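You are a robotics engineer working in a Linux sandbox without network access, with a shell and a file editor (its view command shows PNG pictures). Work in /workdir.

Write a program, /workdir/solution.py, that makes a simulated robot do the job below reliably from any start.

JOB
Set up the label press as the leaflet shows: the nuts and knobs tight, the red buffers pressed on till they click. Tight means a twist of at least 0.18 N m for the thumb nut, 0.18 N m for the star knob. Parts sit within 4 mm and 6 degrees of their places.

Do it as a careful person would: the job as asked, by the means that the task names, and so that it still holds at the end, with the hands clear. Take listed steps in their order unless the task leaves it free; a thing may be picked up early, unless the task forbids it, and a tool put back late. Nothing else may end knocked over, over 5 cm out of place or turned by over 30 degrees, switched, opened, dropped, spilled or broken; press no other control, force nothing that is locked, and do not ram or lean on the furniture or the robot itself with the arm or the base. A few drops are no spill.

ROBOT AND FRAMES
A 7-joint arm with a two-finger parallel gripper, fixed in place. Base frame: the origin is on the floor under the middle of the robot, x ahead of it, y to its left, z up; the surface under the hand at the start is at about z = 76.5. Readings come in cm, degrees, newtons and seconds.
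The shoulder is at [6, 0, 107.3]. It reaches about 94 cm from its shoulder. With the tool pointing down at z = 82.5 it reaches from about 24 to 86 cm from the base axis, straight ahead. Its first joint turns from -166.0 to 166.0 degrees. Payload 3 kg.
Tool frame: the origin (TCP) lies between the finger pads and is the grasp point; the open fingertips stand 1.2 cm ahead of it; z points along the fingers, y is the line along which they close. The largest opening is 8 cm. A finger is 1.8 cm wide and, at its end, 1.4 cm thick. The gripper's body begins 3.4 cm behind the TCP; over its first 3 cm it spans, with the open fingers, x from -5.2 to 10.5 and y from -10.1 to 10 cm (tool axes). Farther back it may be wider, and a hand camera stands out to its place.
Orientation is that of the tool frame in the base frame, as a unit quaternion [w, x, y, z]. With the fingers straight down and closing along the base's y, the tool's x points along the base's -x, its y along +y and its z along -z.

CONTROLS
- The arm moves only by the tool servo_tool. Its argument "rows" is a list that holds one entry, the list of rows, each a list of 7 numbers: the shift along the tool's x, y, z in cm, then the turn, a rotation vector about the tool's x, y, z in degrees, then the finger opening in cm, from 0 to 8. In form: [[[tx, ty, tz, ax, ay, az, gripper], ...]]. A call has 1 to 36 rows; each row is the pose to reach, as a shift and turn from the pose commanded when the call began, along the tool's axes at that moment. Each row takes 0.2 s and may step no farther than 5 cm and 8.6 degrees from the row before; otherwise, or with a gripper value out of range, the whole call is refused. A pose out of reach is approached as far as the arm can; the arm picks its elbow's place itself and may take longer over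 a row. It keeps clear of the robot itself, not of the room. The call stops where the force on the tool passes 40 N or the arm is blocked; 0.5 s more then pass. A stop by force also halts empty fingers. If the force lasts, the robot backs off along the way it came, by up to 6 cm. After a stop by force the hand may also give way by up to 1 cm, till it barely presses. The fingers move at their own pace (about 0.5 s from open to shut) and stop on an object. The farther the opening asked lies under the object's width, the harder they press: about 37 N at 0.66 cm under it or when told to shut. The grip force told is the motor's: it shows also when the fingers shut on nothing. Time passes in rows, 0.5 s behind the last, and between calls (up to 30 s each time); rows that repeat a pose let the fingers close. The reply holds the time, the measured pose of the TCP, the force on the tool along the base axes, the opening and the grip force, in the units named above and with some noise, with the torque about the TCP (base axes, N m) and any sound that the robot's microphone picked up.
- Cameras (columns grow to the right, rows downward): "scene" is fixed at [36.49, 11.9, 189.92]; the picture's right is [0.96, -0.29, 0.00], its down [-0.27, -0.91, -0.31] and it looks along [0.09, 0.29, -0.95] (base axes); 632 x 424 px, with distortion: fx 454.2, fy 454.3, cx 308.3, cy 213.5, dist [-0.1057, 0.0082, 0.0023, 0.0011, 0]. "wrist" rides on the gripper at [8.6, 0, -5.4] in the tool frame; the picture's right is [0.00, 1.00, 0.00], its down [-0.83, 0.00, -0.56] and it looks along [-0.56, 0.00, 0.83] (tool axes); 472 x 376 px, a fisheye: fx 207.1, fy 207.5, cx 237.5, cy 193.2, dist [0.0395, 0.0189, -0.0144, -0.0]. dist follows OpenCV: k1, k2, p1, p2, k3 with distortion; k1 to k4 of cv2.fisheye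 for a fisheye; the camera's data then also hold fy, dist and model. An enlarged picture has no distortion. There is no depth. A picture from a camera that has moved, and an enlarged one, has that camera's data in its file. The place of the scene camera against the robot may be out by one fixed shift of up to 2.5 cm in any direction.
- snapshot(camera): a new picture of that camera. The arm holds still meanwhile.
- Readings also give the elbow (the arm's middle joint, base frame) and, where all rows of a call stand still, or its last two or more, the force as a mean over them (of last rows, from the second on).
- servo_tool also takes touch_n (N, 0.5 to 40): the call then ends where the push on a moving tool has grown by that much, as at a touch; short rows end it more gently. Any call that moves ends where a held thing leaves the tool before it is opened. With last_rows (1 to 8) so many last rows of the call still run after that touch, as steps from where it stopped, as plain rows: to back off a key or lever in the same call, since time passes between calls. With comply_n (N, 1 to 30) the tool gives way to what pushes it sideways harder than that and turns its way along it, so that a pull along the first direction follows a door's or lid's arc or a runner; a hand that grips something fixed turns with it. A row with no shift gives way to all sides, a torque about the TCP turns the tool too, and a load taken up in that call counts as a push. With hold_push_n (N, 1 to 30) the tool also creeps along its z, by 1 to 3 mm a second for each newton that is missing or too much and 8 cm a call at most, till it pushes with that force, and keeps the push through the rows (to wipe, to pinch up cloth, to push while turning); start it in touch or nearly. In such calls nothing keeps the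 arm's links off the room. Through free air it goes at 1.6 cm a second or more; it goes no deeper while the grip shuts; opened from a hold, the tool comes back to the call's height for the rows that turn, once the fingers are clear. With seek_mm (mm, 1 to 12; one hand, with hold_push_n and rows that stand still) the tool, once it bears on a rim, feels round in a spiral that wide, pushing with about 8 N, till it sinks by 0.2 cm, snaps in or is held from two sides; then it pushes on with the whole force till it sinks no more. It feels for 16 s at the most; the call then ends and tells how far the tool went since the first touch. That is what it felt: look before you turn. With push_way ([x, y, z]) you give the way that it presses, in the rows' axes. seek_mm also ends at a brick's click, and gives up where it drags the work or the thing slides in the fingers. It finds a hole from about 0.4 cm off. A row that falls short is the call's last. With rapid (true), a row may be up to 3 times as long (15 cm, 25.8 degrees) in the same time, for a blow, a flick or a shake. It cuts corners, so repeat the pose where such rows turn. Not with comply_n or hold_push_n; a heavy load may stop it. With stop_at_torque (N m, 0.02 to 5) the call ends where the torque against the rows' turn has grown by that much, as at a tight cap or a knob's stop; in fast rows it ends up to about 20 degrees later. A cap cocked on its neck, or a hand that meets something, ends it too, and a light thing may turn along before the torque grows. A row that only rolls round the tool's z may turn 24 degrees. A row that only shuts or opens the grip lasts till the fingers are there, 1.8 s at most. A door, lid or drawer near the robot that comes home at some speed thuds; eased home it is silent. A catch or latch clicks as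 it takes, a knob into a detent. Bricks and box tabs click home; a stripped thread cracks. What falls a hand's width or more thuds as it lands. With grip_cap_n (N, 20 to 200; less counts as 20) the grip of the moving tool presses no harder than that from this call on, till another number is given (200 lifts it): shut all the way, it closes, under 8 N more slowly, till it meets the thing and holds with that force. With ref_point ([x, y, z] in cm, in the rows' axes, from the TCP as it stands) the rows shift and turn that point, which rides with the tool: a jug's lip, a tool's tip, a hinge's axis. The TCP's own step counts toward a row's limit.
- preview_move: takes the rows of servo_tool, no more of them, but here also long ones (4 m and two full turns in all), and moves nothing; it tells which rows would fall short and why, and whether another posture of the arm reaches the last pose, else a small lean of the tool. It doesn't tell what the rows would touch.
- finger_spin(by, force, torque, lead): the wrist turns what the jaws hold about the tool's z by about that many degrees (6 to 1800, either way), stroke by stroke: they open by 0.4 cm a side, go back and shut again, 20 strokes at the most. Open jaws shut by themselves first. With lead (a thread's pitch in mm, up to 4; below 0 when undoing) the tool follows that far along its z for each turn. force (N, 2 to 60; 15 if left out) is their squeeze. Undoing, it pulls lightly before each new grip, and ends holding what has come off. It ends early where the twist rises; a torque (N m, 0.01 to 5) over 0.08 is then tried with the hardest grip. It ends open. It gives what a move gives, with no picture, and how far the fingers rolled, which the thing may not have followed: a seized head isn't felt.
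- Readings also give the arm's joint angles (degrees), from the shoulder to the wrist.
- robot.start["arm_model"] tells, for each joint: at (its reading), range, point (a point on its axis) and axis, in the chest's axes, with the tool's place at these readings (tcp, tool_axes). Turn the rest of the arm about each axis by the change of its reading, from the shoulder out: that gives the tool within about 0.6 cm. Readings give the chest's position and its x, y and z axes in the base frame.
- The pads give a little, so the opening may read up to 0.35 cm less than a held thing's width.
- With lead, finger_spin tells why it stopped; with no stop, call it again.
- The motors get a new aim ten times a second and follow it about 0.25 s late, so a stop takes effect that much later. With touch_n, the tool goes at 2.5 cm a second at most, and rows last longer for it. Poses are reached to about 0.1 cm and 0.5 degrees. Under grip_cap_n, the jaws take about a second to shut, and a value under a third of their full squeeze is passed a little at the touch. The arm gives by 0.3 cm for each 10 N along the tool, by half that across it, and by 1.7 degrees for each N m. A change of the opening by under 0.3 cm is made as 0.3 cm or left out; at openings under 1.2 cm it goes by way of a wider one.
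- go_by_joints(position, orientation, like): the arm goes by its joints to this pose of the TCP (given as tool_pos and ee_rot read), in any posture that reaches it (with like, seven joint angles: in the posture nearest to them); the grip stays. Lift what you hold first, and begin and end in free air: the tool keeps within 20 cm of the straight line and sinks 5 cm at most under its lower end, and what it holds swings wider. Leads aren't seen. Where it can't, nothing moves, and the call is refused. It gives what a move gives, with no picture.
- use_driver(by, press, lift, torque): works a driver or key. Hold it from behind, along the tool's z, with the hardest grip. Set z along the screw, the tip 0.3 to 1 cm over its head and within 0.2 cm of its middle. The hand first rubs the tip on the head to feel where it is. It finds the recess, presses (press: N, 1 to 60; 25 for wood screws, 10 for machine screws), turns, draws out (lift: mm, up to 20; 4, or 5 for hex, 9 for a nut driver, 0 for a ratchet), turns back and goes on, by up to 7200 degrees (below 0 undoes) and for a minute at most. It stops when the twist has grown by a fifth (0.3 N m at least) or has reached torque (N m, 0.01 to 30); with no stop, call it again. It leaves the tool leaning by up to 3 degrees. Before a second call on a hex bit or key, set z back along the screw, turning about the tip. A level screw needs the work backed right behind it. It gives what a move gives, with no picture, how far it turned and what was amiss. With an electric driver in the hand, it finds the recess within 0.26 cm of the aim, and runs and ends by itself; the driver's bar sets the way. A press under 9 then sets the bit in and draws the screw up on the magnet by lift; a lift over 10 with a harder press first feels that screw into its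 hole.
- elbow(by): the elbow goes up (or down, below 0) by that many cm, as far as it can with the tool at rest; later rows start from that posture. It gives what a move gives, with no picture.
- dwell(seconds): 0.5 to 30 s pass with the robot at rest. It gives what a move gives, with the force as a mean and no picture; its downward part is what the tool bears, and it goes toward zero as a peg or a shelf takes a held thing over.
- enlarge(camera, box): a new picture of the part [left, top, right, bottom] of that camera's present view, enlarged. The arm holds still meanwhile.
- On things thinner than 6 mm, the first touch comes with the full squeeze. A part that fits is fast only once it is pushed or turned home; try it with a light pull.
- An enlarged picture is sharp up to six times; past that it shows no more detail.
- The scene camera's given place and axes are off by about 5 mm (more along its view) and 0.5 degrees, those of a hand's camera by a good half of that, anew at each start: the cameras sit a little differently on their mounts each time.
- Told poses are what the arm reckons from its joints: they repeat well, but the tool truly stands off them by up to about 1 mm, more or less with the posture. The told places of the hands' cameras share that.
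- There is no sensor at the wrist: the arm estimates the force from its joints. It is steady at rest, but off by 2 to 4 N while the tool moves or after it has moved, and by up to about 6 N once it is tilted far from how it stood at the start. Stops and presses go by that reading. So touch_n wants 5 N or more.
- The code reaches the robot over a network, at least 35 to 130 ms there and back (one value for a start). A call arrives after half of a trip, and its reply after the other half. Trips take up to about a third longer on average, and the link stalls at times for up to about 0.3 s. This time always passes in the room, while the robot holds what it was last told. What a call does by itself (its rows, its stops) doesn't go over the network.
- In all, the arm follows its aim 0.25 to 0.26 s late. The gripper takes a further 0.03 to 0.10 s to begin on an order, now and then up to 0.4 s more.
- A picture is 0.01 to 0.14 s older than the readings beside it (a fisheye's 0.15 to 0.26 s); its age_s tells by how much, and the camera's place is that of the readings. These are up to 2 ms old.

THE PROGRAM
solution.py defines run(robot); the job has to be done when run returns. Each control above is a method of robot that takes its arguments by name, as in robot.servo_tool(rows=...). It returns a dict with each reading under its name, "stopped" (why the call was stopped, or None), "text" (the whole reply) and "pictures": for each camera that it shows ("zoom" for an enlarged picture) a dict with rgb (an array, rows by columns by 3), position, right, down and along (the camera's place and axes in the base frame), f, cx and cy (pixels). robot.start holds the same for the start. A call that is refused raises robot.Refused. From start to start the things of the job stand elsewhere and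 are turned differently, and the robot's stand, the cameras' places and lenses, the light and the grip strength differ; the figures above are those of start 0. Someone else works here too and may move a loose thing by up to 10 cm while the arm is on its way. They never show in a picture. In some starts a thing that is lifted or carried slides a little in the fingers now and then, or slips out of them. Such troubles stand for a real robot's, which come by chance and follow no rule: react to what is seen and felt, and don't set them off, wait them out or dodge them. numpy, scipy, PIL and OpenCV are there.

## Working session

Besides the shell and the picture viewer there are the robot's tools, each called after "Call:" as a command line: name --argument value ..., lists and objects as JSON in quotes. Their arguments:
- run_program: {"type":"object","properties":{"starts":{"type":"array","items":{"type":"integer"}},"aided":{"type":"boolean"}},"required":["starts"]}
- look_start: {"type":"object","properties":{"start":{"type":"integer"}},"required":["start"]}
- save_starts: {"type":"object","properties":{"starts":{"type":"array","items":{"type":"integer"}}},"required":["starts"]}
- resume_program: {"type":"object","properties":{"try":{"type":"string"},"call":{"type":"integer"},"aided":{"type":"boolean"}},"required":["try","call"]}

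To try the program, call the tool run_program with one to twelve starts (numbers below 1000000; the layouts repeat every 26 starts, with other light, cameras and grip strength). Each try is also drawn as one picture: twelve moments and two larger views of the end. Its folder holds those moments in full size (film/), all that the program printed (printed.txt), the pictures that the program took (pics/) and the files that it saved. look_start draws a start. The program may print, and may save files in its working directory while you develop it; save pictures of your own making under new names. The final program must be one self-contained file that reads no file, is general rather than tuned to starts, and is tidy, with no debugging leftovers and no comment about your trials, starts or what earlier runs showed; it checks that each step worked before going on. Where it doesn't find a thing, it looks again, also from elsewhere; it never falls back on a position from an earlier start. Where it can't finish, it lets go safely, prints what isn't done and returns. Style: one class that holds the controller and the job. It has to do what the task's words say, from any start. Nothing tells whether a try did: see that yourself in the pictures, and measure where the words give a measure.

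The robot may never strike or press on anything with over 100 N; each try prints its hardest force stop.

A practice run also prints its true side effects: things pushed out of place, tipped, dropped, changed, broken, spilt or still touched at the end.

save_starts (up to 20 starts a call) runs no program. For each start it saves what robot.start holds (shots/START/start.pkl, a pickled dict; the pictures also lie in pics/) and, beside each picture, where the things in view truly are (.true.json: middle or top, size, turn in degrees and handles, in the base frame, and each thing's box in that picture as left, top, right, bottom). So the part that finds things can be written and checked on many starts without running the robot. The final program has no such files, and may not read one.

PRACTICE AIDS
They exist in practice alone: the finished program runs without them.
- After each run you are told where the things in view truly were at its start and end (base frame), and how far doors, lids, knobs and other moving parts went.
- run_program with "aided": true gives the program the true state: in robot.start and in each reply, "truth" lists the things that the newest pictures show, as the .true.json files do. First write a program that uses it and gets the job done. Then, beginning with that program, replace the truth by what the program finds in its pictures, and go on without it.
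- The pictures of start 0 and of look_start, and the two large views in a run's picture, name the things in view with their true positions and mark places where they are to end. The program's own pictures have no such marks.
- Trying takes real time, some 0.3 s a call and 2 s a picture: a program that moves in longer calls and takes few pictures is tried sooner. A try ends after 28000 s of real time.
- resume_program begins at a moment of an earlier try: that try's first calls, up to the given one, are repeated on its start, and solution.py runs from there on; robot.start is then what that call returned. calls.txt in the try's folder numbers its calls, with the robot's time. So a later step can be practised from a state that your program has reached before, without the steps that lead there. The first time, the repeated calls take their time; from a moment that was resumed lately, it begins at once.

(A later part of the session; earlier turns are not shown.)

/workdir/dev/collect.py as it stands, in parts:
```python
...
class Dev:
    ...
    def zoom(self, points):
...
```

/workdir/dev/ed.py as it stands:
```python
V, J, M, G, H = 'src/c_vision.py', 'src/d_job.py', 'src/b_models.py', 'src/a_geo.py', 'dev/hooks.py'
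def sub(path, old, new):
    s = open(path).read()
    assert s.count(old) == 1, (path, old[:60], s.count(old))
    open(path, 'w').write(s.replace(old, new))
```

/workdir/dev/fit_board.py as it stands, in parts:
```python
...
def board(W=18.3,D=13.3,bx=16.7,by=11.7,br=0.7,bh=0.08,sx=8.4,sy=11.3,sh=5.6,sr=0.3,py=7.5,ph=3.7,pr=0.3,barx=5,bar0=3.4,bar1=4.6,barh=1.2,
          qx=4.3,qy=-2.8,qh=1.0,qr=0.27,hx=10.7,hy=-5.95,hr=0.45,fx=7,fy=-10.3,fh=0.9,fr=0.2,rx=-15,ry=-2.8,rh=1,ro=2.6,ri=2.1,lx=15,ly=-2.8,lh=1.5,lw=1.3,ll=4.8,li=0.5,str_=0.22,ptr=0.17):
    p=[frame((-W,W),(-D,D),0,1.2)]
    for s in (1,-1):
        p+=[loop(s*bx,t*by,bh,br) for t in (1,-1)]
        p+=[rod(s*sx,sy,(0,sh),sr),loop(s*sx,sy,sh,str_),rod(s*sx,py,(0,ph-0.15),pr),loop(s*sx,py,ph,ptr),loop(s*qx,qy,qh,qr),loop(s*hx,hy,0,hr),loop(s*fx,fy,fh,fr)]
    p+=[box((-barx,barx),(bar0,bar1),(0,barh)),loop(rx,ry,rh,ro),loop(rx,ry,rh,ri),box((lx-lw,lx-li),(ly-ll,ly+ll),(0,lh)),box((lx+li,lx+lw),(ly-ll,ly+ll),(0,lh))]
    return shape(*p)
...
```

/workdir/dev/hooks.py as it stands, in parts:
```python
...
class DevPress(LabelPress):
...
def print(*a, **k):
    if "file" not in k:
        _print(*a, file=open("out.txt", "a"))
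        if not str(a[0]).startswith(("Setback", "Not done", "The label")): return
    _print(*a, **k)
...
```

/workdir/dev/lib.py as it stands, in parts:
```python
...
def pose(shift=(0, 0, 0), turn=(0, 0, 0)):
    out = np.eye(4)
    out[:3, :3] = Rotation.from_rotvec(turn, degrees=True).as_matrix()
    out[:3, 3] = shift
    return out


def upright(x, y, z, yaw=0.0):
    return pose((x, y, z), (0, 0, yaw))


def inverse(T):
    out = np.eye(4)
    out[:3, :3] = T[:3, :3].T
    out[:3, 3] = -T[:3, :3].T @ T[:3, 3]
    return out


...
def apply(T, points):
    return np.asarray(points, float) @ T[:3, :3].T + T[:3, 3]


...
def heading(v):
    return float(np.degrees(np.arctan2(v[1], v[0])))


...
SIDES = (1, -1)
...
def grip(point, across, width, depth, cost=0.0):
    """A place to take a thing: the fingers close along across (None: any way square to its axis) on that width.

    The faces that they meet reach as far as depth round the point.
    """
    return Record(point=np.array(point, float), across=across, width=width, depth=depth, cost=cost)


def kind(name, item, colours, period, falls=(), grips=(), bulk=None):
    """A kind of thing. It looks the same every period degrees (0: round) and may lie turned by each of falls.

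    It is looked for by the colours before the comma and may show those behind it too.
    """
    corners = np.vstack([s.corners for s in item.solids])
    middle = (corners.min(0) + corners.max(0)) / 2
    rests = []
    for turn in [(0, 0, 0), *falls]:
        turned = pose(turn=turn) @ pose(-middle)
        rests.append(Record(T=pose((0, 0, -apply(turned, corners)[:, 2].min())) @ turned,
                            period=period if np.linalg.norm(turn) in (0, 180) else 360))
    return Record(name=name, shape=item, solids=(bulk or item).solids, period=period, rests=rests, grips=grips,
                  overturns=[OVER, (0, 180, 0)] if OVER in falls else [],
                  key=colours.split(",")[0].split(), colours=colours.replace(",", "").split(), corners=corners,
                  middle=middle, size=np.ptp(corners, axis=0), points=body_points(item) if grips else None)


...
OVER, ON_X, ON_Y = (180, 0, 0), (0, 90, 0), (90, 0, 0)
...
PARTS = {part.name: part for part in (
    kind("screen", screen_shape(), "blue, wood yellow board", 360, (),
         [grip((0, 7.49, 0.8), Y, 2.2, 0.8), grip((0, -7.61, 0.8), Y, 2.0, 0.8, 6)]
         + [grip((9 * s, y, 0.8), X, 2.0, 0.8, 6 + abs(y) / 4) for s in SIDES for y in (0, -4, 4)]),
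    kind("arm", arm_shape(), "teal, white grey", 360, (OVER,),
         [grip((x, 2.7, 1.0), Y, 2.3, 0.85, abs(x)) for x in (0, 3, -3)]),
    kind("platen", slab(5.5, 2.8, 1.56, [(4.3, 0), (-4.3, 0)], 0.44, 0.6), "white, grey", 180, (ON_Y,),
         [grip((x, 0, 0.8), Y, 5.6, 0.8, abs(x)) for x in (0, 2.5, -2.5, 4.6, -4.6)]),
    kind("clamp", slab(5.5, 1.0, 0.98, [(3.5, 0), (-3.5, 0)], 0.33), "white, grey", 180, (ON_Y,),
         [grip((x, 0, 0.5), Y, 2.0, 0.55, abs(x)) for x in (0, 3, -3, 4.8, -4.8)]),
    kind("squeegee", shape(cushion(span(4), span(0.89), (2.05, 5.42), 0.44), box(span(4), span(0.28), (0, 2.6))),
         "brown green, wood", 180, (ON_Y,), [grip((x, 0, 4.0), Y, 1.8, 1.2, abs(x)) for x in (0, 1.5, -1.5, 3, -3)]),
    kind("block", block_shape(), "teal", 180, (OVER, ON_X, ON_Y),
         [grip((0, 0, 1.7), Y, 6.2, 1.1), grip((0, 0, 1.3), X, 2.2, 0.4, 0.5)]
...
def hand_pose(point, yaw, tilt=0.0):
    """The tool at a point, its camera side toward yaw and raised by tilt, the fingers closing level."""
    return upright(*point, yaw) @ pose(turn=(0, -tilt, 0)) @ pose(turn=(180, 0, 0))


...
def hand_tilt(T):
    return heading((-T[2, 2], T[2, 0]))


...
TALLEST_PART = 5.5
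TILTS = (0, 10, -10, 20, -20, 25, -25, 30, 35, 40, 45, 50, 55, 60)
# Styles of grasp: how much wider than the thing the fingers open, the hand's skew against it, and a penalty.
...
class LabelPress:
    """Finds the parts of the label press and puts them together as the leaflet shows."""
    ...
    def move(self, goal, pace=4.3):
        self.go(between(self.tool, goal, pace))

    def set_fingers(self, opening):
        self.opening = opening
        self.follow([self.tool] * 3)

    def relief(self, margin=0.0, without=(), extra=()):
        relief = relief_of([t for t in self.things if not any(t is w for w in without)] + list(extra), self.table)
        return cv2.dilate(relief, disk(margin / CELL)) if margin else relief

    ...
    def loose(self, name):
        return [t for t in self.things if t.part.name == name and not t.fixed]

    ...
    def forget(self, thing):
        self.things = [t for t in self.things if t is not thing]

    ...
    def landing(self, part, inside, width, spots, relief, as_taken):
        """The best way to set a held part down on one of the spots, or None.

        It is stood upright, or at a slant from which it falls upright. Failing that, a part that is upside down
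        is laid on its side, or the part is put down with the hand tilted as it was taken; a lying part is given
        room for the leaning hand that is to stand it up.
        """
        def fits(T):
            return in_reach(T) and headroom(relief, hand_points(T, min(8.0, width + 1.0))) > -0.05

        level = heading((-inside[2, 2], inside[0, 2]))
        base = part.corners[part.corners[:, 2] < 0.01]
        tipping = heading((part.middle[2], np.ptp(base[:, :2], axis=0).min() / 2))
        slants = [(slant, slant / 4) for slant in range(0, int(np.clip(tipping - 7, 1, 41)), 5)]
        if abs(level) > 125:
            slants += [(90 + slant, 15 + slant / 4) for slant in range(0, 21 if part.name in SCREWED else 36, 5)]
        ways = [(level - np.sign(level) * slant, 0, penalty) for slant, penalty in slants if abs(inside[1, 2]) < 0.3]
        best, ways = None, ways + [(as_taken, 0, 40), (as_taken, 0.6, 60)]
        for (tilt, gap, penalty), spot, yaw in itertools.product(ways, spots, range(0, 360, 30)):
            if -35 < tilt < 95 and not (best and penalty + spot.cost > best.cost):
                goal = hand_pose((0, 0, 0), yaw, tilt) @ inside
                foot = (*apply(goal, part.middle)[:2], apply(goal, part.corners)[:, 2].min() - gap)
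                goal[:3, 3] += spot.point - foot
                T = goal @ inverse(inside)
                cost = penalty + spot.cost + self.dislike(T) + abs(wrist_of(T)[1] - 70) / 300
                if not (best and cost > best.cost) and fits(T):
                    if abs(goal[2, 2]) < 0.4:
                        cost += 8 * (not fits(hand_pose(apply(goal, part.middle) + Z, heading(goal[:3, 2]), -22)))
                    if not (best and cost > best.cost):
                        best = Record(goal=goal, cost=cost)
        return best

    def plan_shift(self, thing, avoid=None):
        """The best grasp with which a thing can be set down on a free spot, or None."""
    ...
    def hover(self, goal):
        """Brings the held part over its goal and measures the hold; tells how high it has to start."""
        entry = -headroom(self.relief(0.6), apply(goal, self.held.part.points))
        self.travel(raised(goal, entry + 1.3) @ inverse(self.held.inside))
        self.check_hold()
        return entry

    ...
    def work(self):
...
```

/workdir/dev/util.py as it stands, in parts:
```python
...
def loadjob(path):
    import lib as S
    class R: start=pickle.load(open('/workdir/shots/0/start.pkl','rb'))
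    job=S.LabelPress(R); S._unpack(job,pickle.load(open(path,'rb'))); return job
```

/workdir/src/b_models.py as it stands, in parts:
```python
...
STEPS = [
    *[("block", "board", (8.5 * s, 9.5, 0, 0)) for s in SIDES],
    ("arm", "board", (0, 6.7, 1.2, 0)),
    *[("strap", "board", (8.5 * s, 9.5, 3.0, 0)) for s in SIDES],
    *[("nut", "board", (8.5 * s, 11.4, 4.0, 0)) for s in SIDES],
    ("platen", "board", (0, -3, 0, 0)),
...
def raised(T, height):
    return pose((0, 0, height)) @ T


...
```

View /workdir/start0/pics/000_scene.png

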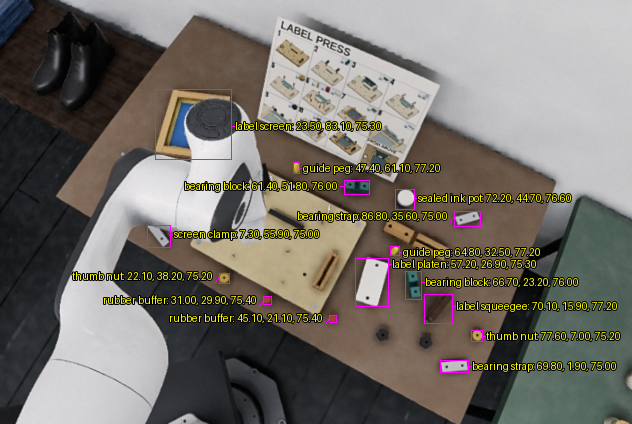

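```bash
cd /workdir && cat dev/hooks.py dev/x6.py dev/x8.py dev/util.py dev/build.py dev/t13.py dev/t17.py; grep -l "shifting squeegee" runs/*/out.txt
```

```text
# ======== development hooks
import pickle, base64, traceback, time as _time, sys as _s
_fit = fit
_LOG = dict(n=0, last=None)
def _draw(view, items, screens=()):
    im = np.ascontiguousarray(view.rgb[:, :, ::-1])
    for item, T in items:
        e = find_edges(view, item, T, 0.01, [*view.hand, *screens])
        if len(e.index):
            for p in project(view, apply(T, e.points)):
                cv2.circle(im, (int(p[0] * 16), int(p[1] * 16)), 12, (255, 0, 255), -1, cv2.LINE_AA, 4)
    return im
def _slim(v):
    return {k: x for k, x in vars(v).items() if k != "light"}
def fit(views, item, T, *a, **k):
    out = _fit(views, item, T, *a, **k)
    who = _s._getframe(1).f_code.co_name
    if who == "<listcomp>" and _s._getframe(2).f_code.co_name == "confirm": who = "confirm"
    if who == "confirm":
        if _LOG.get("conf") == _LOG["n"]: return out
        _LOG["conf"] = _LOG["n"]; who = "pick"
    if who not in ("judge", "study_board", "<genexpr>", "<listcomp>", "refined") and views:
        name = next((n for n, p in PARTS.items() if p.shape is item), "x")
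        tag = "f%03d_%s_%s" % (_LOG["n"], who, name)
        cv2.imwrite(tag + ".jpg", _draw(views[-1], [(item, out.T)], k.get("screens", a[3] if len(a) > 3 else ())))
        pickle.dump(dict(views=[_slim(v) for v in views], name=name, T=T, a=a, k=k, out=out, tool=_LOG["job"].tool, truth=_LOG.get("truth")), open(tag + ".pkl", "wb"))
    return out
class _Counter:
    def __init__(s, robot): s._r = robot
    def __getattr__(s, n):
        x = getattr(s._r, n)
        if n in ("start", "Refused"): return x
        def call(**k):
            _LOG["n"] += 1
            r = x(**k)
            open("log.txt", "a").write("%d %s %s -> %s\n" % (_LOG["n"], n, {a: (len(b[0]) if a == "rows" else b) for a, b in k.items()}, " | ".join(l for l in r.get("text", "").split("\n") if not l.startswith(("chest", "elbow")))[:900]))
            if r.get("truth"): _LOG["truth"] = r["truth"]
            return r
        return call
def _pack(job):
    d = {k: v for k, v in vars(job).items() if k not in ("robot", "reply", "things", "board", "held", "tool")}
    def one(t): return {**{k: v for k, v in vars(t).items() if k not in ("cover",)}, "part": t.part.name}
    d["things"] = [one(t) for t in job.things]
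    d["held"] = one(job.held) if job.held else None
    d["ground"] = None if job.ground is None else cv2.convexHull(cv2.findNonZero(job.ground.astype(np.uint8)))[:, 0]
    d["n"] = _LOG["n"]
    return d
def _unpack(job, d):
    kinds = {**PARTS, "board": BOARD, "stand": STAND, "leaflet": LEAFLET}
    d = dict(d); _LOG["n"] = d.pop("n")
    def one(t): return Record(**{**t, "part": kinds[t["part"]]})
    vars(job).update(d); job.__dict__.setdefault("puzzles", [])
    job.things = [one(t) for t in d["things"]]
    job.held = one(d["held"]) if d["held"] else None
    job.ground = None if d["ground"] is None else paint(MAP_SIZE, [d["ground"].astype(float)]) > 0
    job.board = job.things[0]
class DevPress(LabelPress):
    def save(self, tag):
        pickle.dump(_pack(self), open("state_%03d_%s.pkl" % (_LOG["n"], tag), "wb"))
    def install(self, name, *a):
        print("STEP", self.done, name, "t", self.reply["time"], "call", _LOG["n"], "cpu %.0f" % _time.process_time())
        self.save("step%d" % self.done)
        return super().install(name, *a)
    def tighten(self, *a):
        print("TIGHTEN", self.done, "t", self.reply["time"], "call", _LOG["n"])
        self.save("tighten%d" % self.done)
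        return super().tighten(*a)
    def sits_at(self, thing, *a):
        out = super().sits_at(thing, *a)
        v = _LOG["view"]
        cv2.imwrite("f%03d_sits_%s.jpg" % (_LOG["n"], thing.part.name), _draw(v, [(thing.part.shape, thing.T)]))
        return out
    def close_up(self, *a):
        _LOG["view"] = super().close_up(*a)
        return _LOG["view"]
    def recover(self):
        self.save("recover")
        return super().recover()
    def enlarge(self, *a):
        _LOG["view"] = super().enlarge(*a)
        return _LOG["view"]
    def scan(self, point, *a, **k):
        before = _pack(self); t = _time.process_time(); _LOG["view"] = None
        out = super().scan(point, *a, **k)
        v = _LOG["view"]
        if v is None: print("   no view for scan"); return out
        cv2.imwrite("f%03d_scan.jpg" % _LOG["n"], _draw(v, [(t.part.shape, t.T) for t in self.things if not t.fixed]))
        pickle.dump(dict(view=_slim(v), before=before, truth=_LOG.get("truth"), point=point, cpu=_time.process_time() - t), open("f%03d_scan.pkl" % _LOG["n"], "wb"))
        return out
    def examine(self, part, point, hints=()):
        global find_propped
        before, real = _pack(self), find_propped
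        def spy(part, tops, *a):
            t = _time.process_time(); out = real(part, tops, *a)
            cv2.imwrite("f%03d_examine_%s.jpg" % (_LOG["n"], part.name), np.hstack([_draw(top.view, [(part.shape, out.T)], a[2]) for top in tops]))
            pickle.dump(dict(views=[_slim(top.view) for top in tops], before=before, name=part.name, point=point, hints=list(hints), out=out, truth=_LOG.get("truth"), cpu=_time.process_time() - t), open("f%03d_examine.pkl" % _LOG["n"], "wb"))
            return out
        find_propped = spy
        try: out = super().examine(part, point, hints)
        finally: find_propped = real
        print("     truth", [(t["centre"], t.get("tilt")) for t in _LOG.get("truth") or [] if part.name in t["name"] and np.linalg.norm(np.array(t["centre"]) - point) < 20])
        return out
_print = print
def print(*a, **k):
    if "file" not in k:
        _print(*a, file=open("out.txt", "a"))
        if not str(a[0]).startswith(("Setback", "Not done", "The label")): return
    _print(*a, **k)
def run(robot):
    real = robot
    if STATE:
        d = pickle.loads(base64.b64decode(STATE))
        start = dict(robot.start); start["pictures"] = {"wrist": d.pop("wrist")}
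        robot = _Counter(robot); robot.start = start
        if "ee_rot" not in start: start.update(real.dwell(seconds=0.5), pictures=start["pictures"])
        job = DevPress(robot); _LOG["job"] = job; _unpack(job, d); job.read(start)
    else:
        job = DevPress(_Counter(robot)); _LOG["job"] = job
    try:
        experiment(job) if "experiment" in globals() else job.work()
    finally:
        job.save("end")
_R = {}
def _chaos_go(self, poses):
    if not _R:
        rng = _R["rng"] = np.random.default_rng(int(self.robot.start["pictures"]["wrist"]["rgb"].sum()) + SEED)
        _R["steps"] = {int(rng.choice([3, 4])), int(rng.choice([10, 11])), int(rng.choice([1, 5, 6, 8, 9, 13, 14, 15]))}
        print("CHAOS at", _R["steps"])
    if self.held and self.done in _R["steps"] and _s._getframe(2).f_code.co_name == "hover":
        _R["steps"].discard(self.done)
        over = [i for i, T in enumerate(poses) if (np.abs(apply(inverse(self.board.T), T[:3, 3])[:2]) < (19, 14)).all()]
        cut = int(_R["rng"].choice(over))
        shift = pose((*_R["rng"].uniform(-1.5, 1.5, 2), 0))
        self.follow(poses[:cut + 1]); self.follow([shift @ raised(self.tool, 0.7)] * 2)
        print("CHAOS drop", self.held.part.name, "board", apply(inverse(self.board.T), self.tool[:3, 3]).round(1))
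        self.set_fingers(min(8.0, self.held.hold.width + 2)); self.robot.dwell(seconds=1); self.set_fingers(0.0)
        raise RuntimeError("CHAOS slip")
    return LabelPress.go(self, poses)
DevPress.go = _chaos_go
SEED = 2
def experiment(job):
    STEPS[:] = STEPS[:job.done + 1]
    job.work()
import sys,pickle,json,glob,time
sys.path.insert(0,'/workdir/dev')
from mont import mont
import cv2, numpy as np
def drawfit(view,items,scale=1,colour=(255,0,255),screens=()):
    import solution as S
    im=np.ascontiguousarray(view.rgb[:,:,::-1])
    if scale!=1: im=cv2.resize(im,None,fx=scale,fy=scale,interpolation=cv2.INTER_CUBIC)
    for item,T in items:
        e=S.find_edges(view,item,T,0.01,[*view.hand,*screens])
        if len(e.index):
            for p in S.project(view,S.apply(T,e.points)):
                cv2.circle(im,(int(round(((p[0]+.5)*scale-.5)*16)),int(round(((p[1]+.5)*scale-.5)*16))),10,colour,-1,cv2.LINE_AA,4)
    return im
def truth(s):
    import solution as S
    th={}
    for c in ('scene','wrist'):
        for t in json.load(open(f'/workdir/shots/{s%26}/pics/000_{c}.true.json'))['things']: th[(t['name'],tuple(t['centre']))]=t
    out=[]
    for (n,c),t in th.items():
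        k=n.split()[-1]
        out.append((k,S.upright(c[0],c[1],74.38,t['yaw']),t))
    return out
def hullmask(view,solids,T):
    import solution as S
    m=np.zeros(view.rgb.shape[:2],np.uint8)
    for s in solids:
        w=S.apply(T,s.corners)
        if S.apply(S.inverse(view.T),w)[:,2].min()<1: continue
        cv2.fillConvexPoly(m,cv2.convexHull((S.project(view,w)*16).astype(np.int32)),1,shift=4)
    return m
def loadview(v):
    import lib as S
    v=S.Record(**v); v.light=cv2.GaussianBlur(v.rgb.astype(np.float32)**S.GAMMA,(0,0),0.7); return v
def loadjob(path):
    import lib as S
    class R: start=pickle.load(open('/workdir/shots/0/start.pkl','rb'))
    job=S.LabelPress(R); S._unpack(job,pickle.load(open(path,'rb'))); return job
"""build.py [final] | [state.pkl] [experiment.py]"""
import sys,pickle,base64,re,numpy as np
src=''.join(open(f'/workdir/src/{n}.py').read() for n in ('a_geo','b_models','c_vision','d_job'))
a=sys.argv[1:]
hooks=open('/workdir/dev/hooks.py').read()
if a and a[0]=='final':
    out=''.join(l for l in src.splitlines(True) if not l.rstrip().endswith('# dev'))
else:
    state=None
    if a and a[0].endswith('.pkl'):
        d=pickle.load(open(a.pop(0),'rb')); w=dict(pickle.load(open('/workdir/shots/0/start.pkl','rb'))['pictures']['wrist']); w['rgb']=np.zeros((4,4,3),np.uint8); d['wrist']=w
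        state=base64.b64encode(pickle.dumps(d)).decode(); print('resume at call',d['n'])
    out=src+hooks+f'\nSTATE = {state!r}\n'+(open(a[0]).read() if a else '')
open('/workdir/solution.py','w').write(out)
open('/workdir/dev/lib.py','w').write(src+'\nimport pickle\n_LOG={}\n'+hooks[hooks.index('def _pack'):hooks.index('class DevPress')])
compile(out,'solution','exec')
import sys,time; sys.path.insert(0,'dev')
from util import *
import lib as S
for state in ('runs/022_start33/state_861_recover.pkl','runs/021_start64/state_507_step14.pkl',sorted(glob.glob('runs/021_start35/state_*step9.pkl'))[0],sorted(glob.glob('runs/021_start31/state_*step1.pkl'))[0]):
  for name in ('nut','buffer'):
    job=loadjob(state); part=S.PARTS[name]
    spot=job.free_spots(part,job.board.T[:3,3])[0].point
    th=S.Record(part=part,T=S.upright(*spot,20)@part.rests[1].T,fixed=False,quality=1.0); job.things.append(th)
    out=[]
    for step in range(4):
        t=time.time(); p=job.plan_shift(th)
        if p is None: out.append('no shift'); break
        l=job.landing(part,p.grasp.inside,p.grasp.hold.width,p.spots,job.relief(0.3,without=[th]),S.hand_tilt(p.grasp.T))
        out.append('cost %.0f tilt %.0f->%.0f axis %.0f at %s %.0fs'%(p.cost,S.hand_tilt(p.grasp.T),S.hand_tilt(l.goal@S.inverse(p.grasp.inside)),np.degrees(np.arccos(np.clip(l.goal[2,2],-1,1))),S.apply(S.inverse(job.board.T),l.goal[:3,3]).round(0),time.time()-t))
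        th.T=l.goal
        if th.T[2,2]>0.7: break
        if abs(th.T[2,2])<0.5:
            z=S.apply(th.T,part.corners)[:,2].min()
            ax=th.T[:3,2]; flat=S.about(S.middle_of(th),S.turn_between(ax,S.unit(ax*(1,1,0))))@th.T
            th.T=S.raised(flat,z-S.apply(flat,part.corners)[:,2].min())
    print(state[5:16],name,' | '.join(out))
import sys,time; sys.path.insert(0,'dev')
from util import *
import lib as S
job=loadjob(sorted(glob.glob('runs/024_start86/state_*step0.pkl'))[0])
job.things=[t for t in job.things if t.fixed]
for name in sys.argv[1:]:
    part=S.PARTS[name]; out=[]
    for yaw in ((0,) if part.period<90 else (0,45,90)):
        s=''
        for r in (87,88,88.5,89,89.5,90,90.5,91):
            p=S.SHOULDER*(1,1,0)+r*S.unit((86.4,19.6,0))
            th=S.Record(part=part,T=S.upright(p[0],p[1],job.table,12.8+yaw),fixed=False,quality=1.0); job.things.append(th)
            s+='G' if job.grasps(th) else 'd' if name not in S.TIPPY and job.plan_drag(th) else '-'
            job.things.pop()
        out.append(s)
    print(name,out,flush=True)
runs/017_start41/out.txt
runs/021_start31/out.txt
runs/021_start67/out.txt
runs/024_start93/out.txt
```

```bash
cd /workdir && export OMP_NUM_THREADS=1 OPENBLAS_NUM_THREADS=1 && cp -r src src_bak_024 && cat > /tmp/e1.py <<'EOF'
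import sys; sys.path.insert(0,'dev')
from ed import *
sub(M,'''def kind(name, item, colours''','''def end_grips(x, height, depth):
    """Grips for a flat thing that has fallen on its side, by which it can be stood on its end."""
    return [grip((x * s, 0, height / 2), Z, height, depth, 6) for s in SIDES]


def kind(name, item, colours''')
sub(M,'''for x in (0, 2.5, -2.5, 4.6, -4.6)]),''','''for x in (0, 2.5, -2.5, 4.6, -4.6)] + end_grips(4.3, 1.56, 1.0)),''')
sub(M,'''for x in (0, 3, -3, 4.8, -4.8)]),''','''for x in (0, 3, -3, 4.8, -4.8)] + end_grips(4.3, 0.98, 1.0)),''')
sub(M,'''         "brown green, wood", 180, (ON_Y,), [grip((x, 0, 4.0), Y, 1.8, 1.2, abs(x)) for x in (0, 1.5, -1.5, 3, -3)]),''',
'''         "brown green, wood", 180, (ON_Y,),
         [grip((x, 0, 4.0), Y, 1.8, 1.2, abs(x)) for x in (0, 1.5, -1.5, 3, -3)] + end_grips(2.7, 5.42, 0.9)),''')
sub(J,'''45, 50, 55, 60)''','''45, 50, 55, 60, 70, 80)''')
sub(J,'''        It is stood upright, or at a slant from which it falls upright. Failing that, a part that is upside down
        is laid on its side, or the part is put down with the hand tilted as it was taken; a lying part is given
        room for the leaning hand that is to stand it up.
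''','''        It is stood upright, or at a slant from which it falls upright. Failing that, a part that is upside down
        is laid on its side, a flat one is stood on its end, or the part is put down with the hand tilted as it
        was taken. A part that isn't upright is given room for the leaning hand that is to take it next.
''')
sub(J,'''        best, ways = None, ways + [(as_taken, 0, 40), (as_taken, 0.6, 60)]
''','''        on_end = part.period > 0 and abs(inside[1, 2]) > 0.9
        ways += [(heading((-s * inside[2, 0], s * inside[0, 0])), 0, 20) for s in SIDES if on_end]
        best, ways = None, ways + [(as_taken, 0, 40), (as_taken, 0.6, 60)]
''')
sub(J,'''                        cost += 8 * (not fits(hand_pose(apply(goal, part.middle) + Z, heading(goal[:3, 2]), -22)))
''','''                        up, turn, lean = (3, 180, 70) if on_end else (1, 0, -22)
                        later = hand_pose(apply(goal, part.middle) + up * Z, heading(goal[:3, 2]) + turn, lean)
                        cost += 8 * (not fits(later))
''')
EOF
python3 /tmp/e1.py && python3 dev/build.py && cat > dev/t18.py <<'EOF'
import sys,time; sys.path.insert(0,'dev')
from util import *
import lib as S
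rng=np.random.default_rng(0)
for name,step in (('squeegee',17),('clamp',13),('platen',7)):
  for run in ('024_start78','024_start81','024_start92'):
   for rep in range(2):
    job=loadjob(sorted(glob.glob(f'runs/{run}/state_*step{step}.pkl'))[0]); part=S.PARTS[name]
    old=job.loose(name)[0]; job.forget(old)
    th=S.Record(part=part,T=S.upright(*old.T[:2,3],job.table,rng.uniform(0,360))@part.rests[1].T,fixed=False,quality=1.0); job.things.append(th)
    out=['r %.0f'%np.linalg.norm((old.T[:3,3]-S.SHOULDER)[:2])]
    for k in range(4):
        t=time.time(); p=job.plan_shift(th)
        if p is None: out.append('no shift'); break
        l=job.landing(part,p.grasp.inside,p.grasp.hold.width,p.spots,job.relief(0.3,without=[th]),S.hand_tilt(p.grasp.T))
        out.append('cost %.0f tilt %.0f->%.0f up %s at %s %.0fs'%(p.cost,S.hand_tilt(p.grasp.T),S.hand_tilt(l.goal@S.inverse(p.grasp.inside)),l.goal[2,:3].round(1),S.apply(S.inverse(job.board.T),l.goal[:3,3]).round(0)[:2],time.time()-t))
        th.T=l.goal
        if th.T[2,2]>0.7: break
    print(run[4:],name,' | '.join(out),flush=True)
EOF
timeout 550 python3 dev/t18.py
```

```text
start78 squeegee r 66 | cost 36 tilt -10->80 up [ 1. -0. -0.] at [36. -7.] 4s | cost 9 tilt 60->-30 up [-0. -0.  1.] at [35. -4.] 6s
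start78 squeegee r 66 | cost 36 tilt -20->70 up [-1.  0. -0.] at [32. -5.] 11s | cost 9 tilt 60->-30 up [-0.  0.  1.] at [35. -4.] 7s
start81 squeegee r 64 | cost 36 tilt -10->80 up [-1. -0.  0.] at [38. -6.] 10s | cost 10 tilt 60->-30 up [-0. -0.  1.] at [39. -3.] 10s
start81 squeegee r 64 | cost 36 tilt -10->80 up [-1. -0.  0.] at [38. -6.] 10s | cost 10 tilt 60->-30 up [ 0. -0.  1.] at [39. -3.] 7s
start92 squeegee r 62 | cost 36 tilt -10->80 up [-1. -0.  0.] at [27. -9.] 9s | cost 9 tilt 70->-20 up [0. 0. 1.] at [30. -8.] 7s
start92 squeegee r 62 | cost 36 tilt -20->70 up [ 1.  0. -0.] at [33. -9.] 11s | cost 10 tilt 60->-30 up [ 0. -0.  1.] at [30. -8.] 8s
start78 clamp r 56 | cost 40 tilt -25->65 up [-1. -0.  0.] at [-28.   7.] 9s | cost 12 tilt 60->-20 up [-0.2 -0.   1. ] at [-29.   3.] 19s
start78 clamp r 56 | cost 40 tilt -25->65 up [-1. -0.  0.] at [-28.   7.] 8s | cost 12 tilt 60->-20 up [-0.2  0.   1. ] at [-29.   3.] 18s
start81 clamp r 59 | cost 36 tilt -0->90 up [-1.  0.  0.] at [-29.  -8.] 7s | cost 11 tilt 60->-20 up [-0.2 -0.   1. ] at [-35.  -8.] 20s
start81 clamp r 59 | cost 36 tilt 0->90 up [ 1.  0. -0.] at [-29.  -8.] 7s | cost 11 tilt 60->-20 up [ 0.2 -0.   1. ] at [-35.  -8.] 8s
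start92 clamp r 44 | cost 36 tilt -0->90 up [ 1.  0. -0.] at [-29.  -5.] 4s | cost 11 tilt 80->-0 up [ 0.2 -0.   1. ] at [-29.  -5.] 11s
start92 clamp r 44 | cost 36 tilt 0->90 up [-1.  0.  0.] at [-29.  -5.] 8s | cost 11 tilt 70->-10 up [-0.2  0.   1. ] at [-29.  -5.] 15s
start78 platen r 58 | cost 38 tilt -10->80 up [-1. -0.  0.] at [28. -2.] 1s | cost 13 tilt 60->-20 up [-0.2 -0.   1. ] at [28. -1.] 4s
start78 platen r 58 | cost 37 tilt -10->80 up [ 1. -0.  0.] at [28. -2.] 1s | cost 13 tilt 60->-20 up [ 0.2 -0.   1. ] at [28. -1.] 4s
start81 platen r 62 | cost 36 tilt 0->90 up [1. 0. 0.] at [31. -6.] 1s | cost 11 tilt 70->-10 up [ 0.2 -0.   1. ] at [30. -6.] 12s
start81 platen r 62 | cost 36 tilt -25->65 up [-1. -0.  0.] at [30. -7.] 1s | cost 11 tilt 60->-20 up [-0.2 -0.   1. ] at [30. -6.] 10s
start92 platen r 56 | cost 37 tilt -10->80 up [-1. -0.  0.] at [-28.  -3.] 2s | cost 11 tilt 60->-20 up [-0.2  0.   1. ] at [-35.  -1.] 11s
start92 platen r 56 | cost 38 tilt -10->80 up [ 1. -0.  0.] at [-28.  -2.] 1s | cost 10 tilt 80->-5 up [ 0.1 -0.   1. ] at [-29.  -2.] 5s
```

```bash
cd /workdir && cat > dev/x9.py <<'EOF'
_R = {}
def _drop_hover(self, goal):
    if not _R:
        _R["x"] = 1
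        self.move(raised(self.tool, 4) @ pose(turn=(14, 0, 0)))
        print("CHAOS drop", self.held.part.name)
        self.set_fingers(min(8.0, self.held.hold.width + 5)); self.robot.dwell(seconds=1); self.set_fingers(0.0)
        raise RuntimeError("CHAOS slip")
    return LabelPress.hover(self, goal)
DevPress.hover = _drop_hover
def experiment(job):
    STEPS[:] = STEPS[:job.done + 1]
    job.work()
EOF
ls runs/024_start78/state_*step17.pkl runs/024_start81/state_*step17.pkl runs/024_start92/state_*step17.pkl; python3 dev/build.py $(ls runs/024_start78/state_*step17.pkl | head -1) dev/x9.py
```

```text
runs/024_start78/state_775_step17.pkl
runs/024_start81/state_763_step17.pkl
runs/024_start92/state_688_step17.pkl
resume at call 775
```

Call:
resume_program --try "024_start78" --call 775 --aided true

```text
start 78: the program ran to its end; ended at 1863 s after 102 calls; force stops 0; side effects: none; picture: runs/025_start78/film.png
truly, at the start (base frame, cm): bearing block middle [61.4, 51.8, 76.0], turned 68.0 degrees; bearing strap middle [69.8, 1.9, 75.0], turned -103.0 degrees; guide peg middle [64.7, 32.5, 77.2], turned -33.0 degrees; bearing block middle [66.7, 23.2, 76.0], turned -10.0 degrees; bearing strap middle [86.8, 35.6, 75.0], turned 89.0 degrees; guide peg middle [47.4, 61.1, 77.2], turned -95.0 degrees; hinge arm middle [6.4, 70.4, 76.4], turned -52.0 degrees; label platen middle [57.2, 27.0, 75.3], turned 56.0 degrees; label screen middle [23.5, 83.1, 75.3], turned -115.0 degrees; screen clamp middle [7.3, 55.9, 75.0], turned -66.0 degrees; label squeegee middle [70.1, 15.9, 77.2], turned -149.0 degrees; sealed ink pot middle [72.2, 44.7, 76.6], turned 18.0 degrees; thumb nut middle [22.1, 38.2, 75.2], turned 50.0 degrees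; rubber buffer middle [31.0, 29.9, 75.4], turned 84.0 degrees; thumb nut middle [77.6, 7.0, 75.2], turned -170.0 degrees; rubber buffer middle [45.1, 21.1, 75.4], turned 155.0 degrees
truly, at the end (base frame, cm): bearing block middle [50.9, 45.9, 78.0], turned 135.0 degrees; bearing strap middle [50.9, 46.0, 80.0], turned -45.0 degrees; guide peg middle [41.6, 33.4, 77.8], turned -19.0 degrees; bearing block middle [38.9, 57.9, 78.0], turned -45.0 degrees; bearing strap middle [38.9, 58.0, 80.0], turned 135.0 degrees; guide peg middle [26.2, 48.7, 77.8], turned -79.0 degrees; hinge arm middle [42.9, 50.1, 79.6], turned -45.0 degrees; label screen middle [36.0, 43.3, 79.1], turned -46.0 degrees; screen clamp middle [41.3, 48.6, 80.4], turned -45.0 degrees; label squeegee middle [46.7, 32.4, 79.2], turned -135.0 degrees; sealed ink pot middle [25.4, 54.0, 78.6], turned 104.0 degrees; thumb nut middle [52.2, 47.3, 81.2], turned 31.0 degrees; thumb nut middle [40.2, 59.3, 81.2], turned -113.0 degrees; star knob middle [43.8, 46.1, 81.8], turned 13.0 degrees; star knob middle [38.9, 51.0, 81.8], turned -159.0 degrees; peg stand middle [71.4, 34.0, 75.4], turned -45.0 degrees
Setback: CHAOS slip
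The label press is set up.
```

```bash
cd /workdir && cat runs/025_start78/out.txt
```

```text
STEP 17 squeegee t 1657.5 call 775 cpu 2
  pick squeegee tilt 0 roll 17 w 1.8 cost 0.0
  confirm squeegee support 0.96 [ 0.11  0.04 -0.5 ] []
   width 1.76 grip 35.1 F [-1.9, 0.9, 2.0] at [ 0.03 -0.   -0.01]
CHAOS drop squeegee
Setback: CHAOS slip
STEP 17 squeegee t 1685.7 call 793 cpu 5
  shifting squeegee
  pick squeegee tilt 20 roll 15 w 5.42 cost 8.6
  confirm squeegee support 0.87 [0.11 0.02 0.33] []
   width 5.44 grip 34.9 F [0.1, 1.9, -0.1] at [0.29 0.   0.73]
   in hand 0.90 [-0.11 -0.   -0.02 -0.6  -0.42 -0.43] | free 0.93 [-0.    0.03 -0.1 ] [-0.4 -0.2 -0.3] 
   lowered: gap -0.11 off [-0.11  0.02] [ 0.3 -0.   0.5] F [-0.8, 1.0, 0.4] 
STEP 17 squeegee t 1724.5 call 811 cpu 18
  examined squeegee support 0.87 merit 0.87 [57.7 21.3 78.4] tilt 90
     truth [([57.7, 21.1, 78.5], 90)]
  shifting squeegee
  pick squeegee tilt 25 roll -68 w 1.8 cost 3.5
  confirm squeegee support 0.95 [ 0.14 -0.05  0.21] []
   width 1.76 grip 35.4 F [-0.3, 1.2, 0.2] at [0.55 0.   1.02]
   in hand 1.00 [-0.12 -0.   -0.01 -0.19  0.5   0.34] | free 1.00 [-0.11  0.01  0.11] [0.1 2.4 0.2] 
   lowered: gap -0.06 off [-0.04  0.02] [-0.  -0.2 -0.2] F [2.1, 1.0, 0.7] 
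STEP 17 squeegee t 1803.1 call 846 cpu 38
  examined squeegee support 0.87 merit 0.82 [57.7 21.3 77.2] tilt 2
     truth [([57.8, 21.2, 77.2], 0)]
  pick squeegee tilt 0 roll -83 w 1.8 cost 0.0
  confirm squeegee support 0.97 [ 0.09 -0.05 -0.16] []
   width 1.76 grip 35.1 F [-0.4, 1.6, 0.0] at [ 0.   -0.    0.03]
   in hand 0.94 [-0.01  0.04 -0.   -0.5   0.53 -0.21] | free 0.91 [ 0.05  0.04 -0.04] [-0.5  1.7 -0.2] 
   over: entry 1.60 off [-0.09 -0.01]
   lowered: gap 0.02 off [ 0.09 -0.02] [-0.1  0.1  0.1] F [-1.3, 0.7, -0.4] 
   placed support 0.88 [ 0.06 -0.03  0.08] [ 0.3 -0.5 -0.6]
The label press is set up.
```

View /workdir/runs/025_start78/film.png

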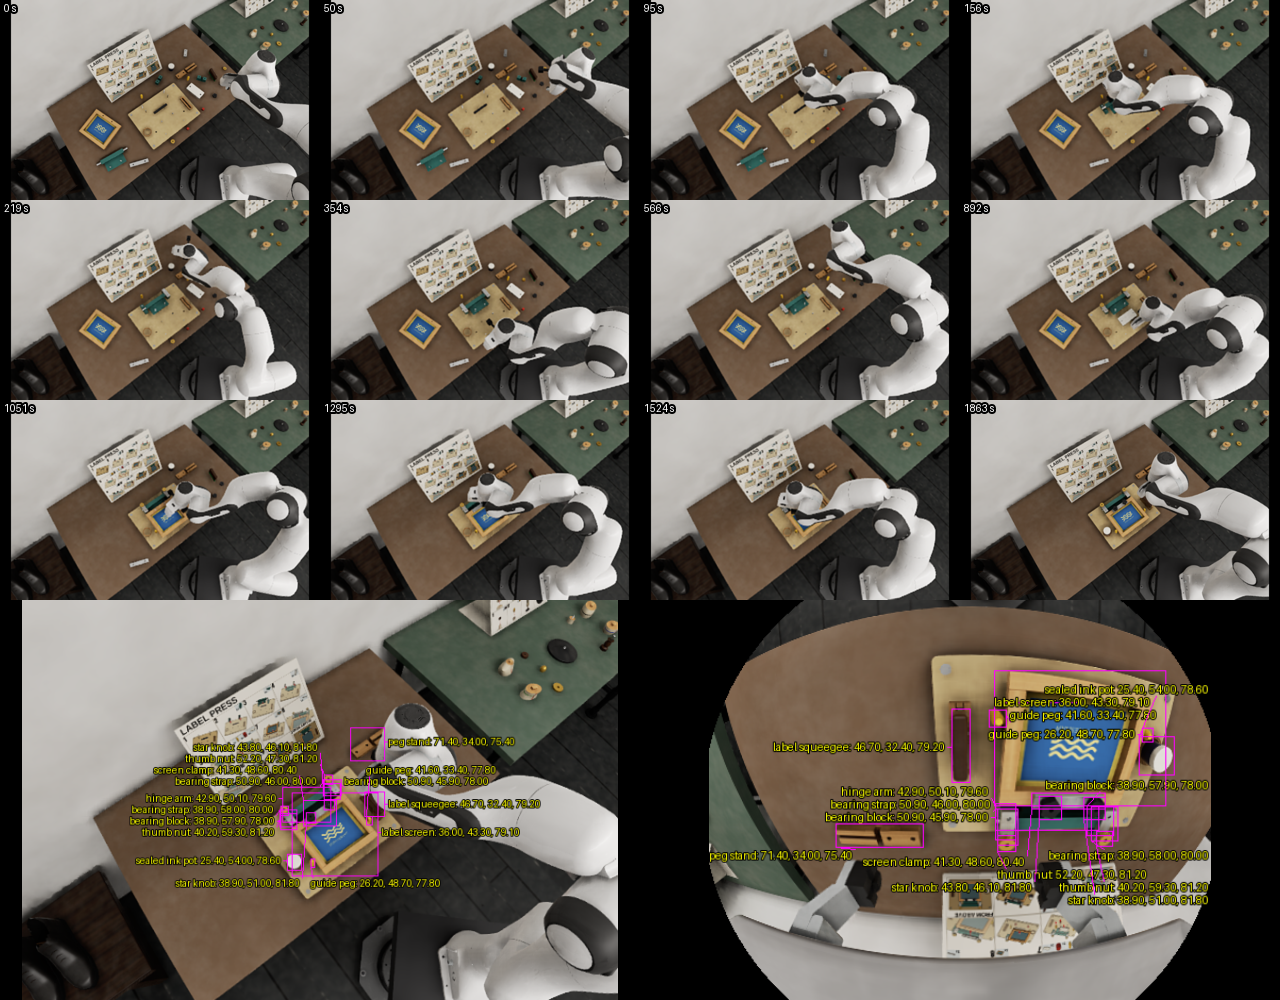

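```bash
cd /workdir && ls pics | head -50; ls runs/001*/ runs/002*/ runs/001*/pics runs/002*/pics 2>/dev/null | head -80; ls dev
```

```text
runs/002_start0/:
calls.txt
film
film.png
pics
printed.txt
solution.py

runs/002_start0/pics:
000_scene.json
000_scene.png
000_wrist.json
000_wrist.png
001_zoom.json
001_zoom.png
002_zoom.json
002_zoom.png
003_zoom.json
003_zoom.png
004_zoom.json
004_zoom.png
005_zoom.json
005_zoom.png
006_zoom.json
006_zoom.png
007_zoom.json
007_zoom.png
008_zoom.json
008_zoom.png
009_zoom.json
009_zoom.png
010_zoom.json
010_zoom.png
011_zoom.json
011_zoom.png
012_zoom.json
012_zoom.png
013_zoom.json
013_zoom.png
base.py
board0.pkl
build.py
collect.py
colours.pkl
colours.py
d_job_v1.py
e1.py
e2.py
e3.py
e4.py
ed.py
fit_board.py
fit_board2.py
fit_parts.py
fitdims.py
geo.py
hooks.py
ims.pkl
lib.py
m1.png
m2.png
m3.png
m4.png
maps.py
mont.py
pick.py
show.py
t1.py
t10.py
t11.py
t12.py
t13.py
t14.py
t15.py
t16.py
t17.py
t18.py
t2.py
t3.py
t4.py
t5.py
t6.py
t7.py
t8.py
t9.py
testplan.py
testrec.py
util.py
view0.py
x1.py
x2.py
x3.py
x4.py
x5.py
x6.py
x7.py
x8.py
x9.py
```

```bash
cd /workdir && python3 -c "
import cv2,glob,numpy as np
ims=[cv2.imread(f) for f in sorted(glob.glob('runs/002_start0/pics/*zoom.png'))]
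print([i.shape for i in ims])
ims=[cv2.resize(i,(320,320)) for i in ims]
while len(ims)%5: ims.append(ims[0]*0)
cv2.imwrite('dev/m1.png',np.vstack([np.hstack(ims[i:i+5]) for i in range(0,len(ims),5)]))
"
```

```text
[(421, 632, 3), (421, 632, 3), (421, 632, 3), (421, 632, 3), (421, 632, 3), (421, 632, 3), (421, 632, 3), (421, 632, 3), (421, 632, 3), (421, 632, 3), (472, 472, 3), (472, 472, 3), (472, 472, 3)]
```

View /workdir/dev/m1.png

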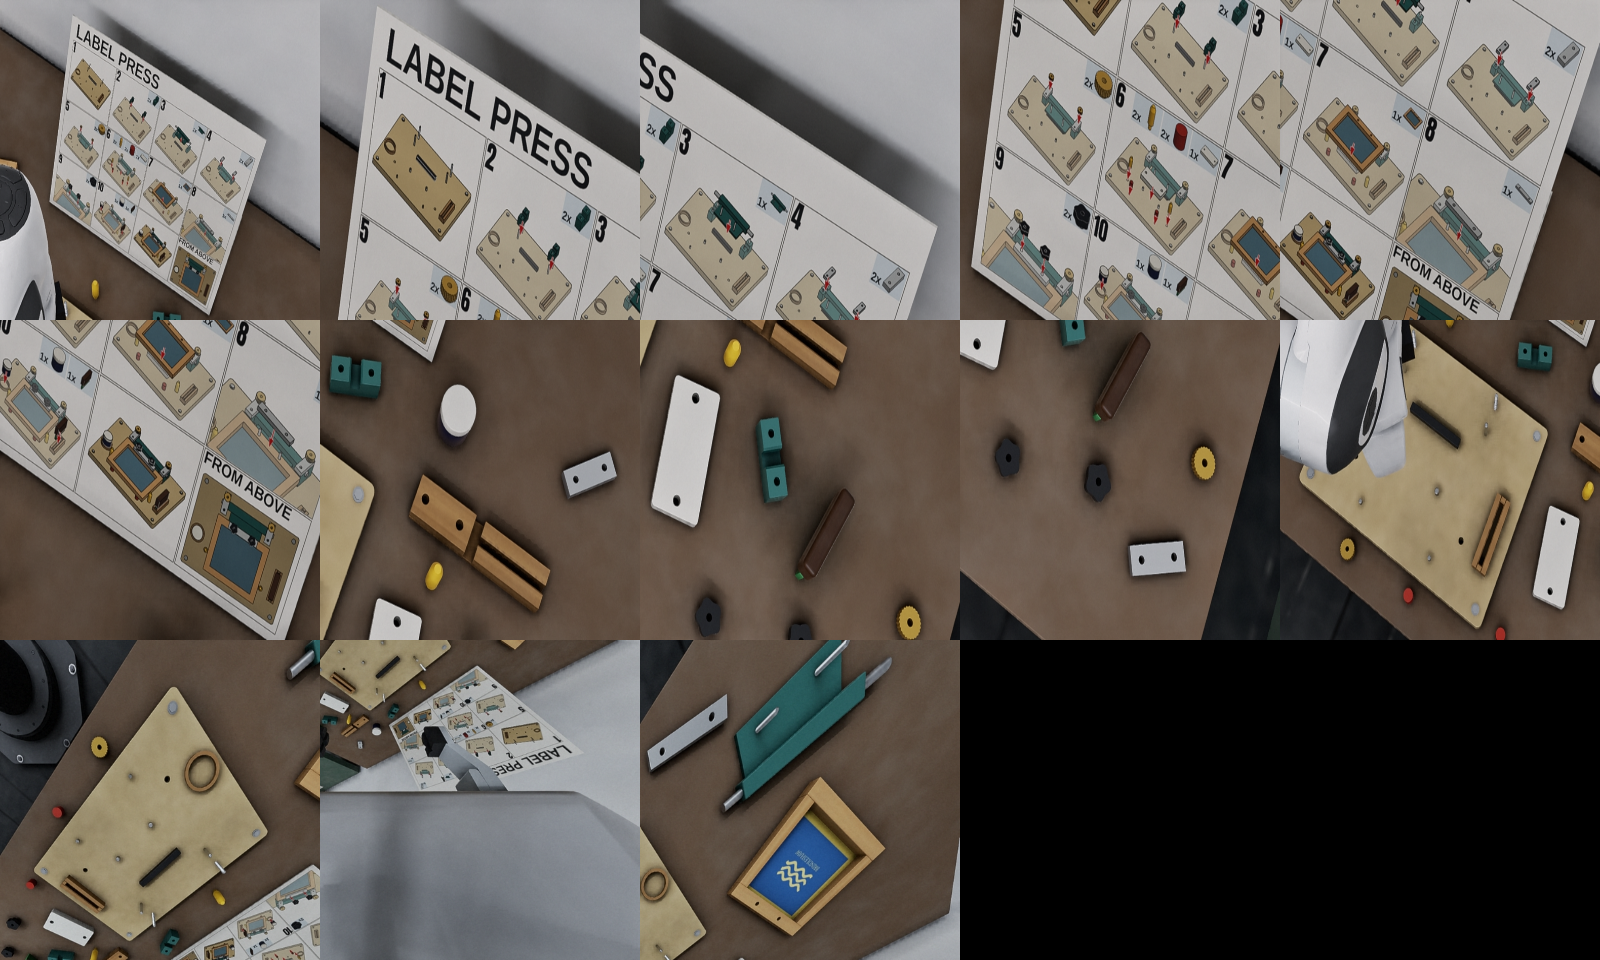

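```bash
cd /workdir && python3 -c "
import cv2,glob,numpy as np
a=cv2.imread('runs/002_start0/pics/006_zoom.png')
cv2.imwrite('dev/m1.png',cv2.resize(a,None,fx=2.4,fy=2.4,interpolation=cv2.INTER_CUBIC))
"; grep -l zoom runs/00[3-5]*/calls.txt; ls runs | head
```

```text
002_start0
004_start0
005_start0
006_start0
007_start1
008_start2
009_start0
009_start1
010_start12
010_start15
```

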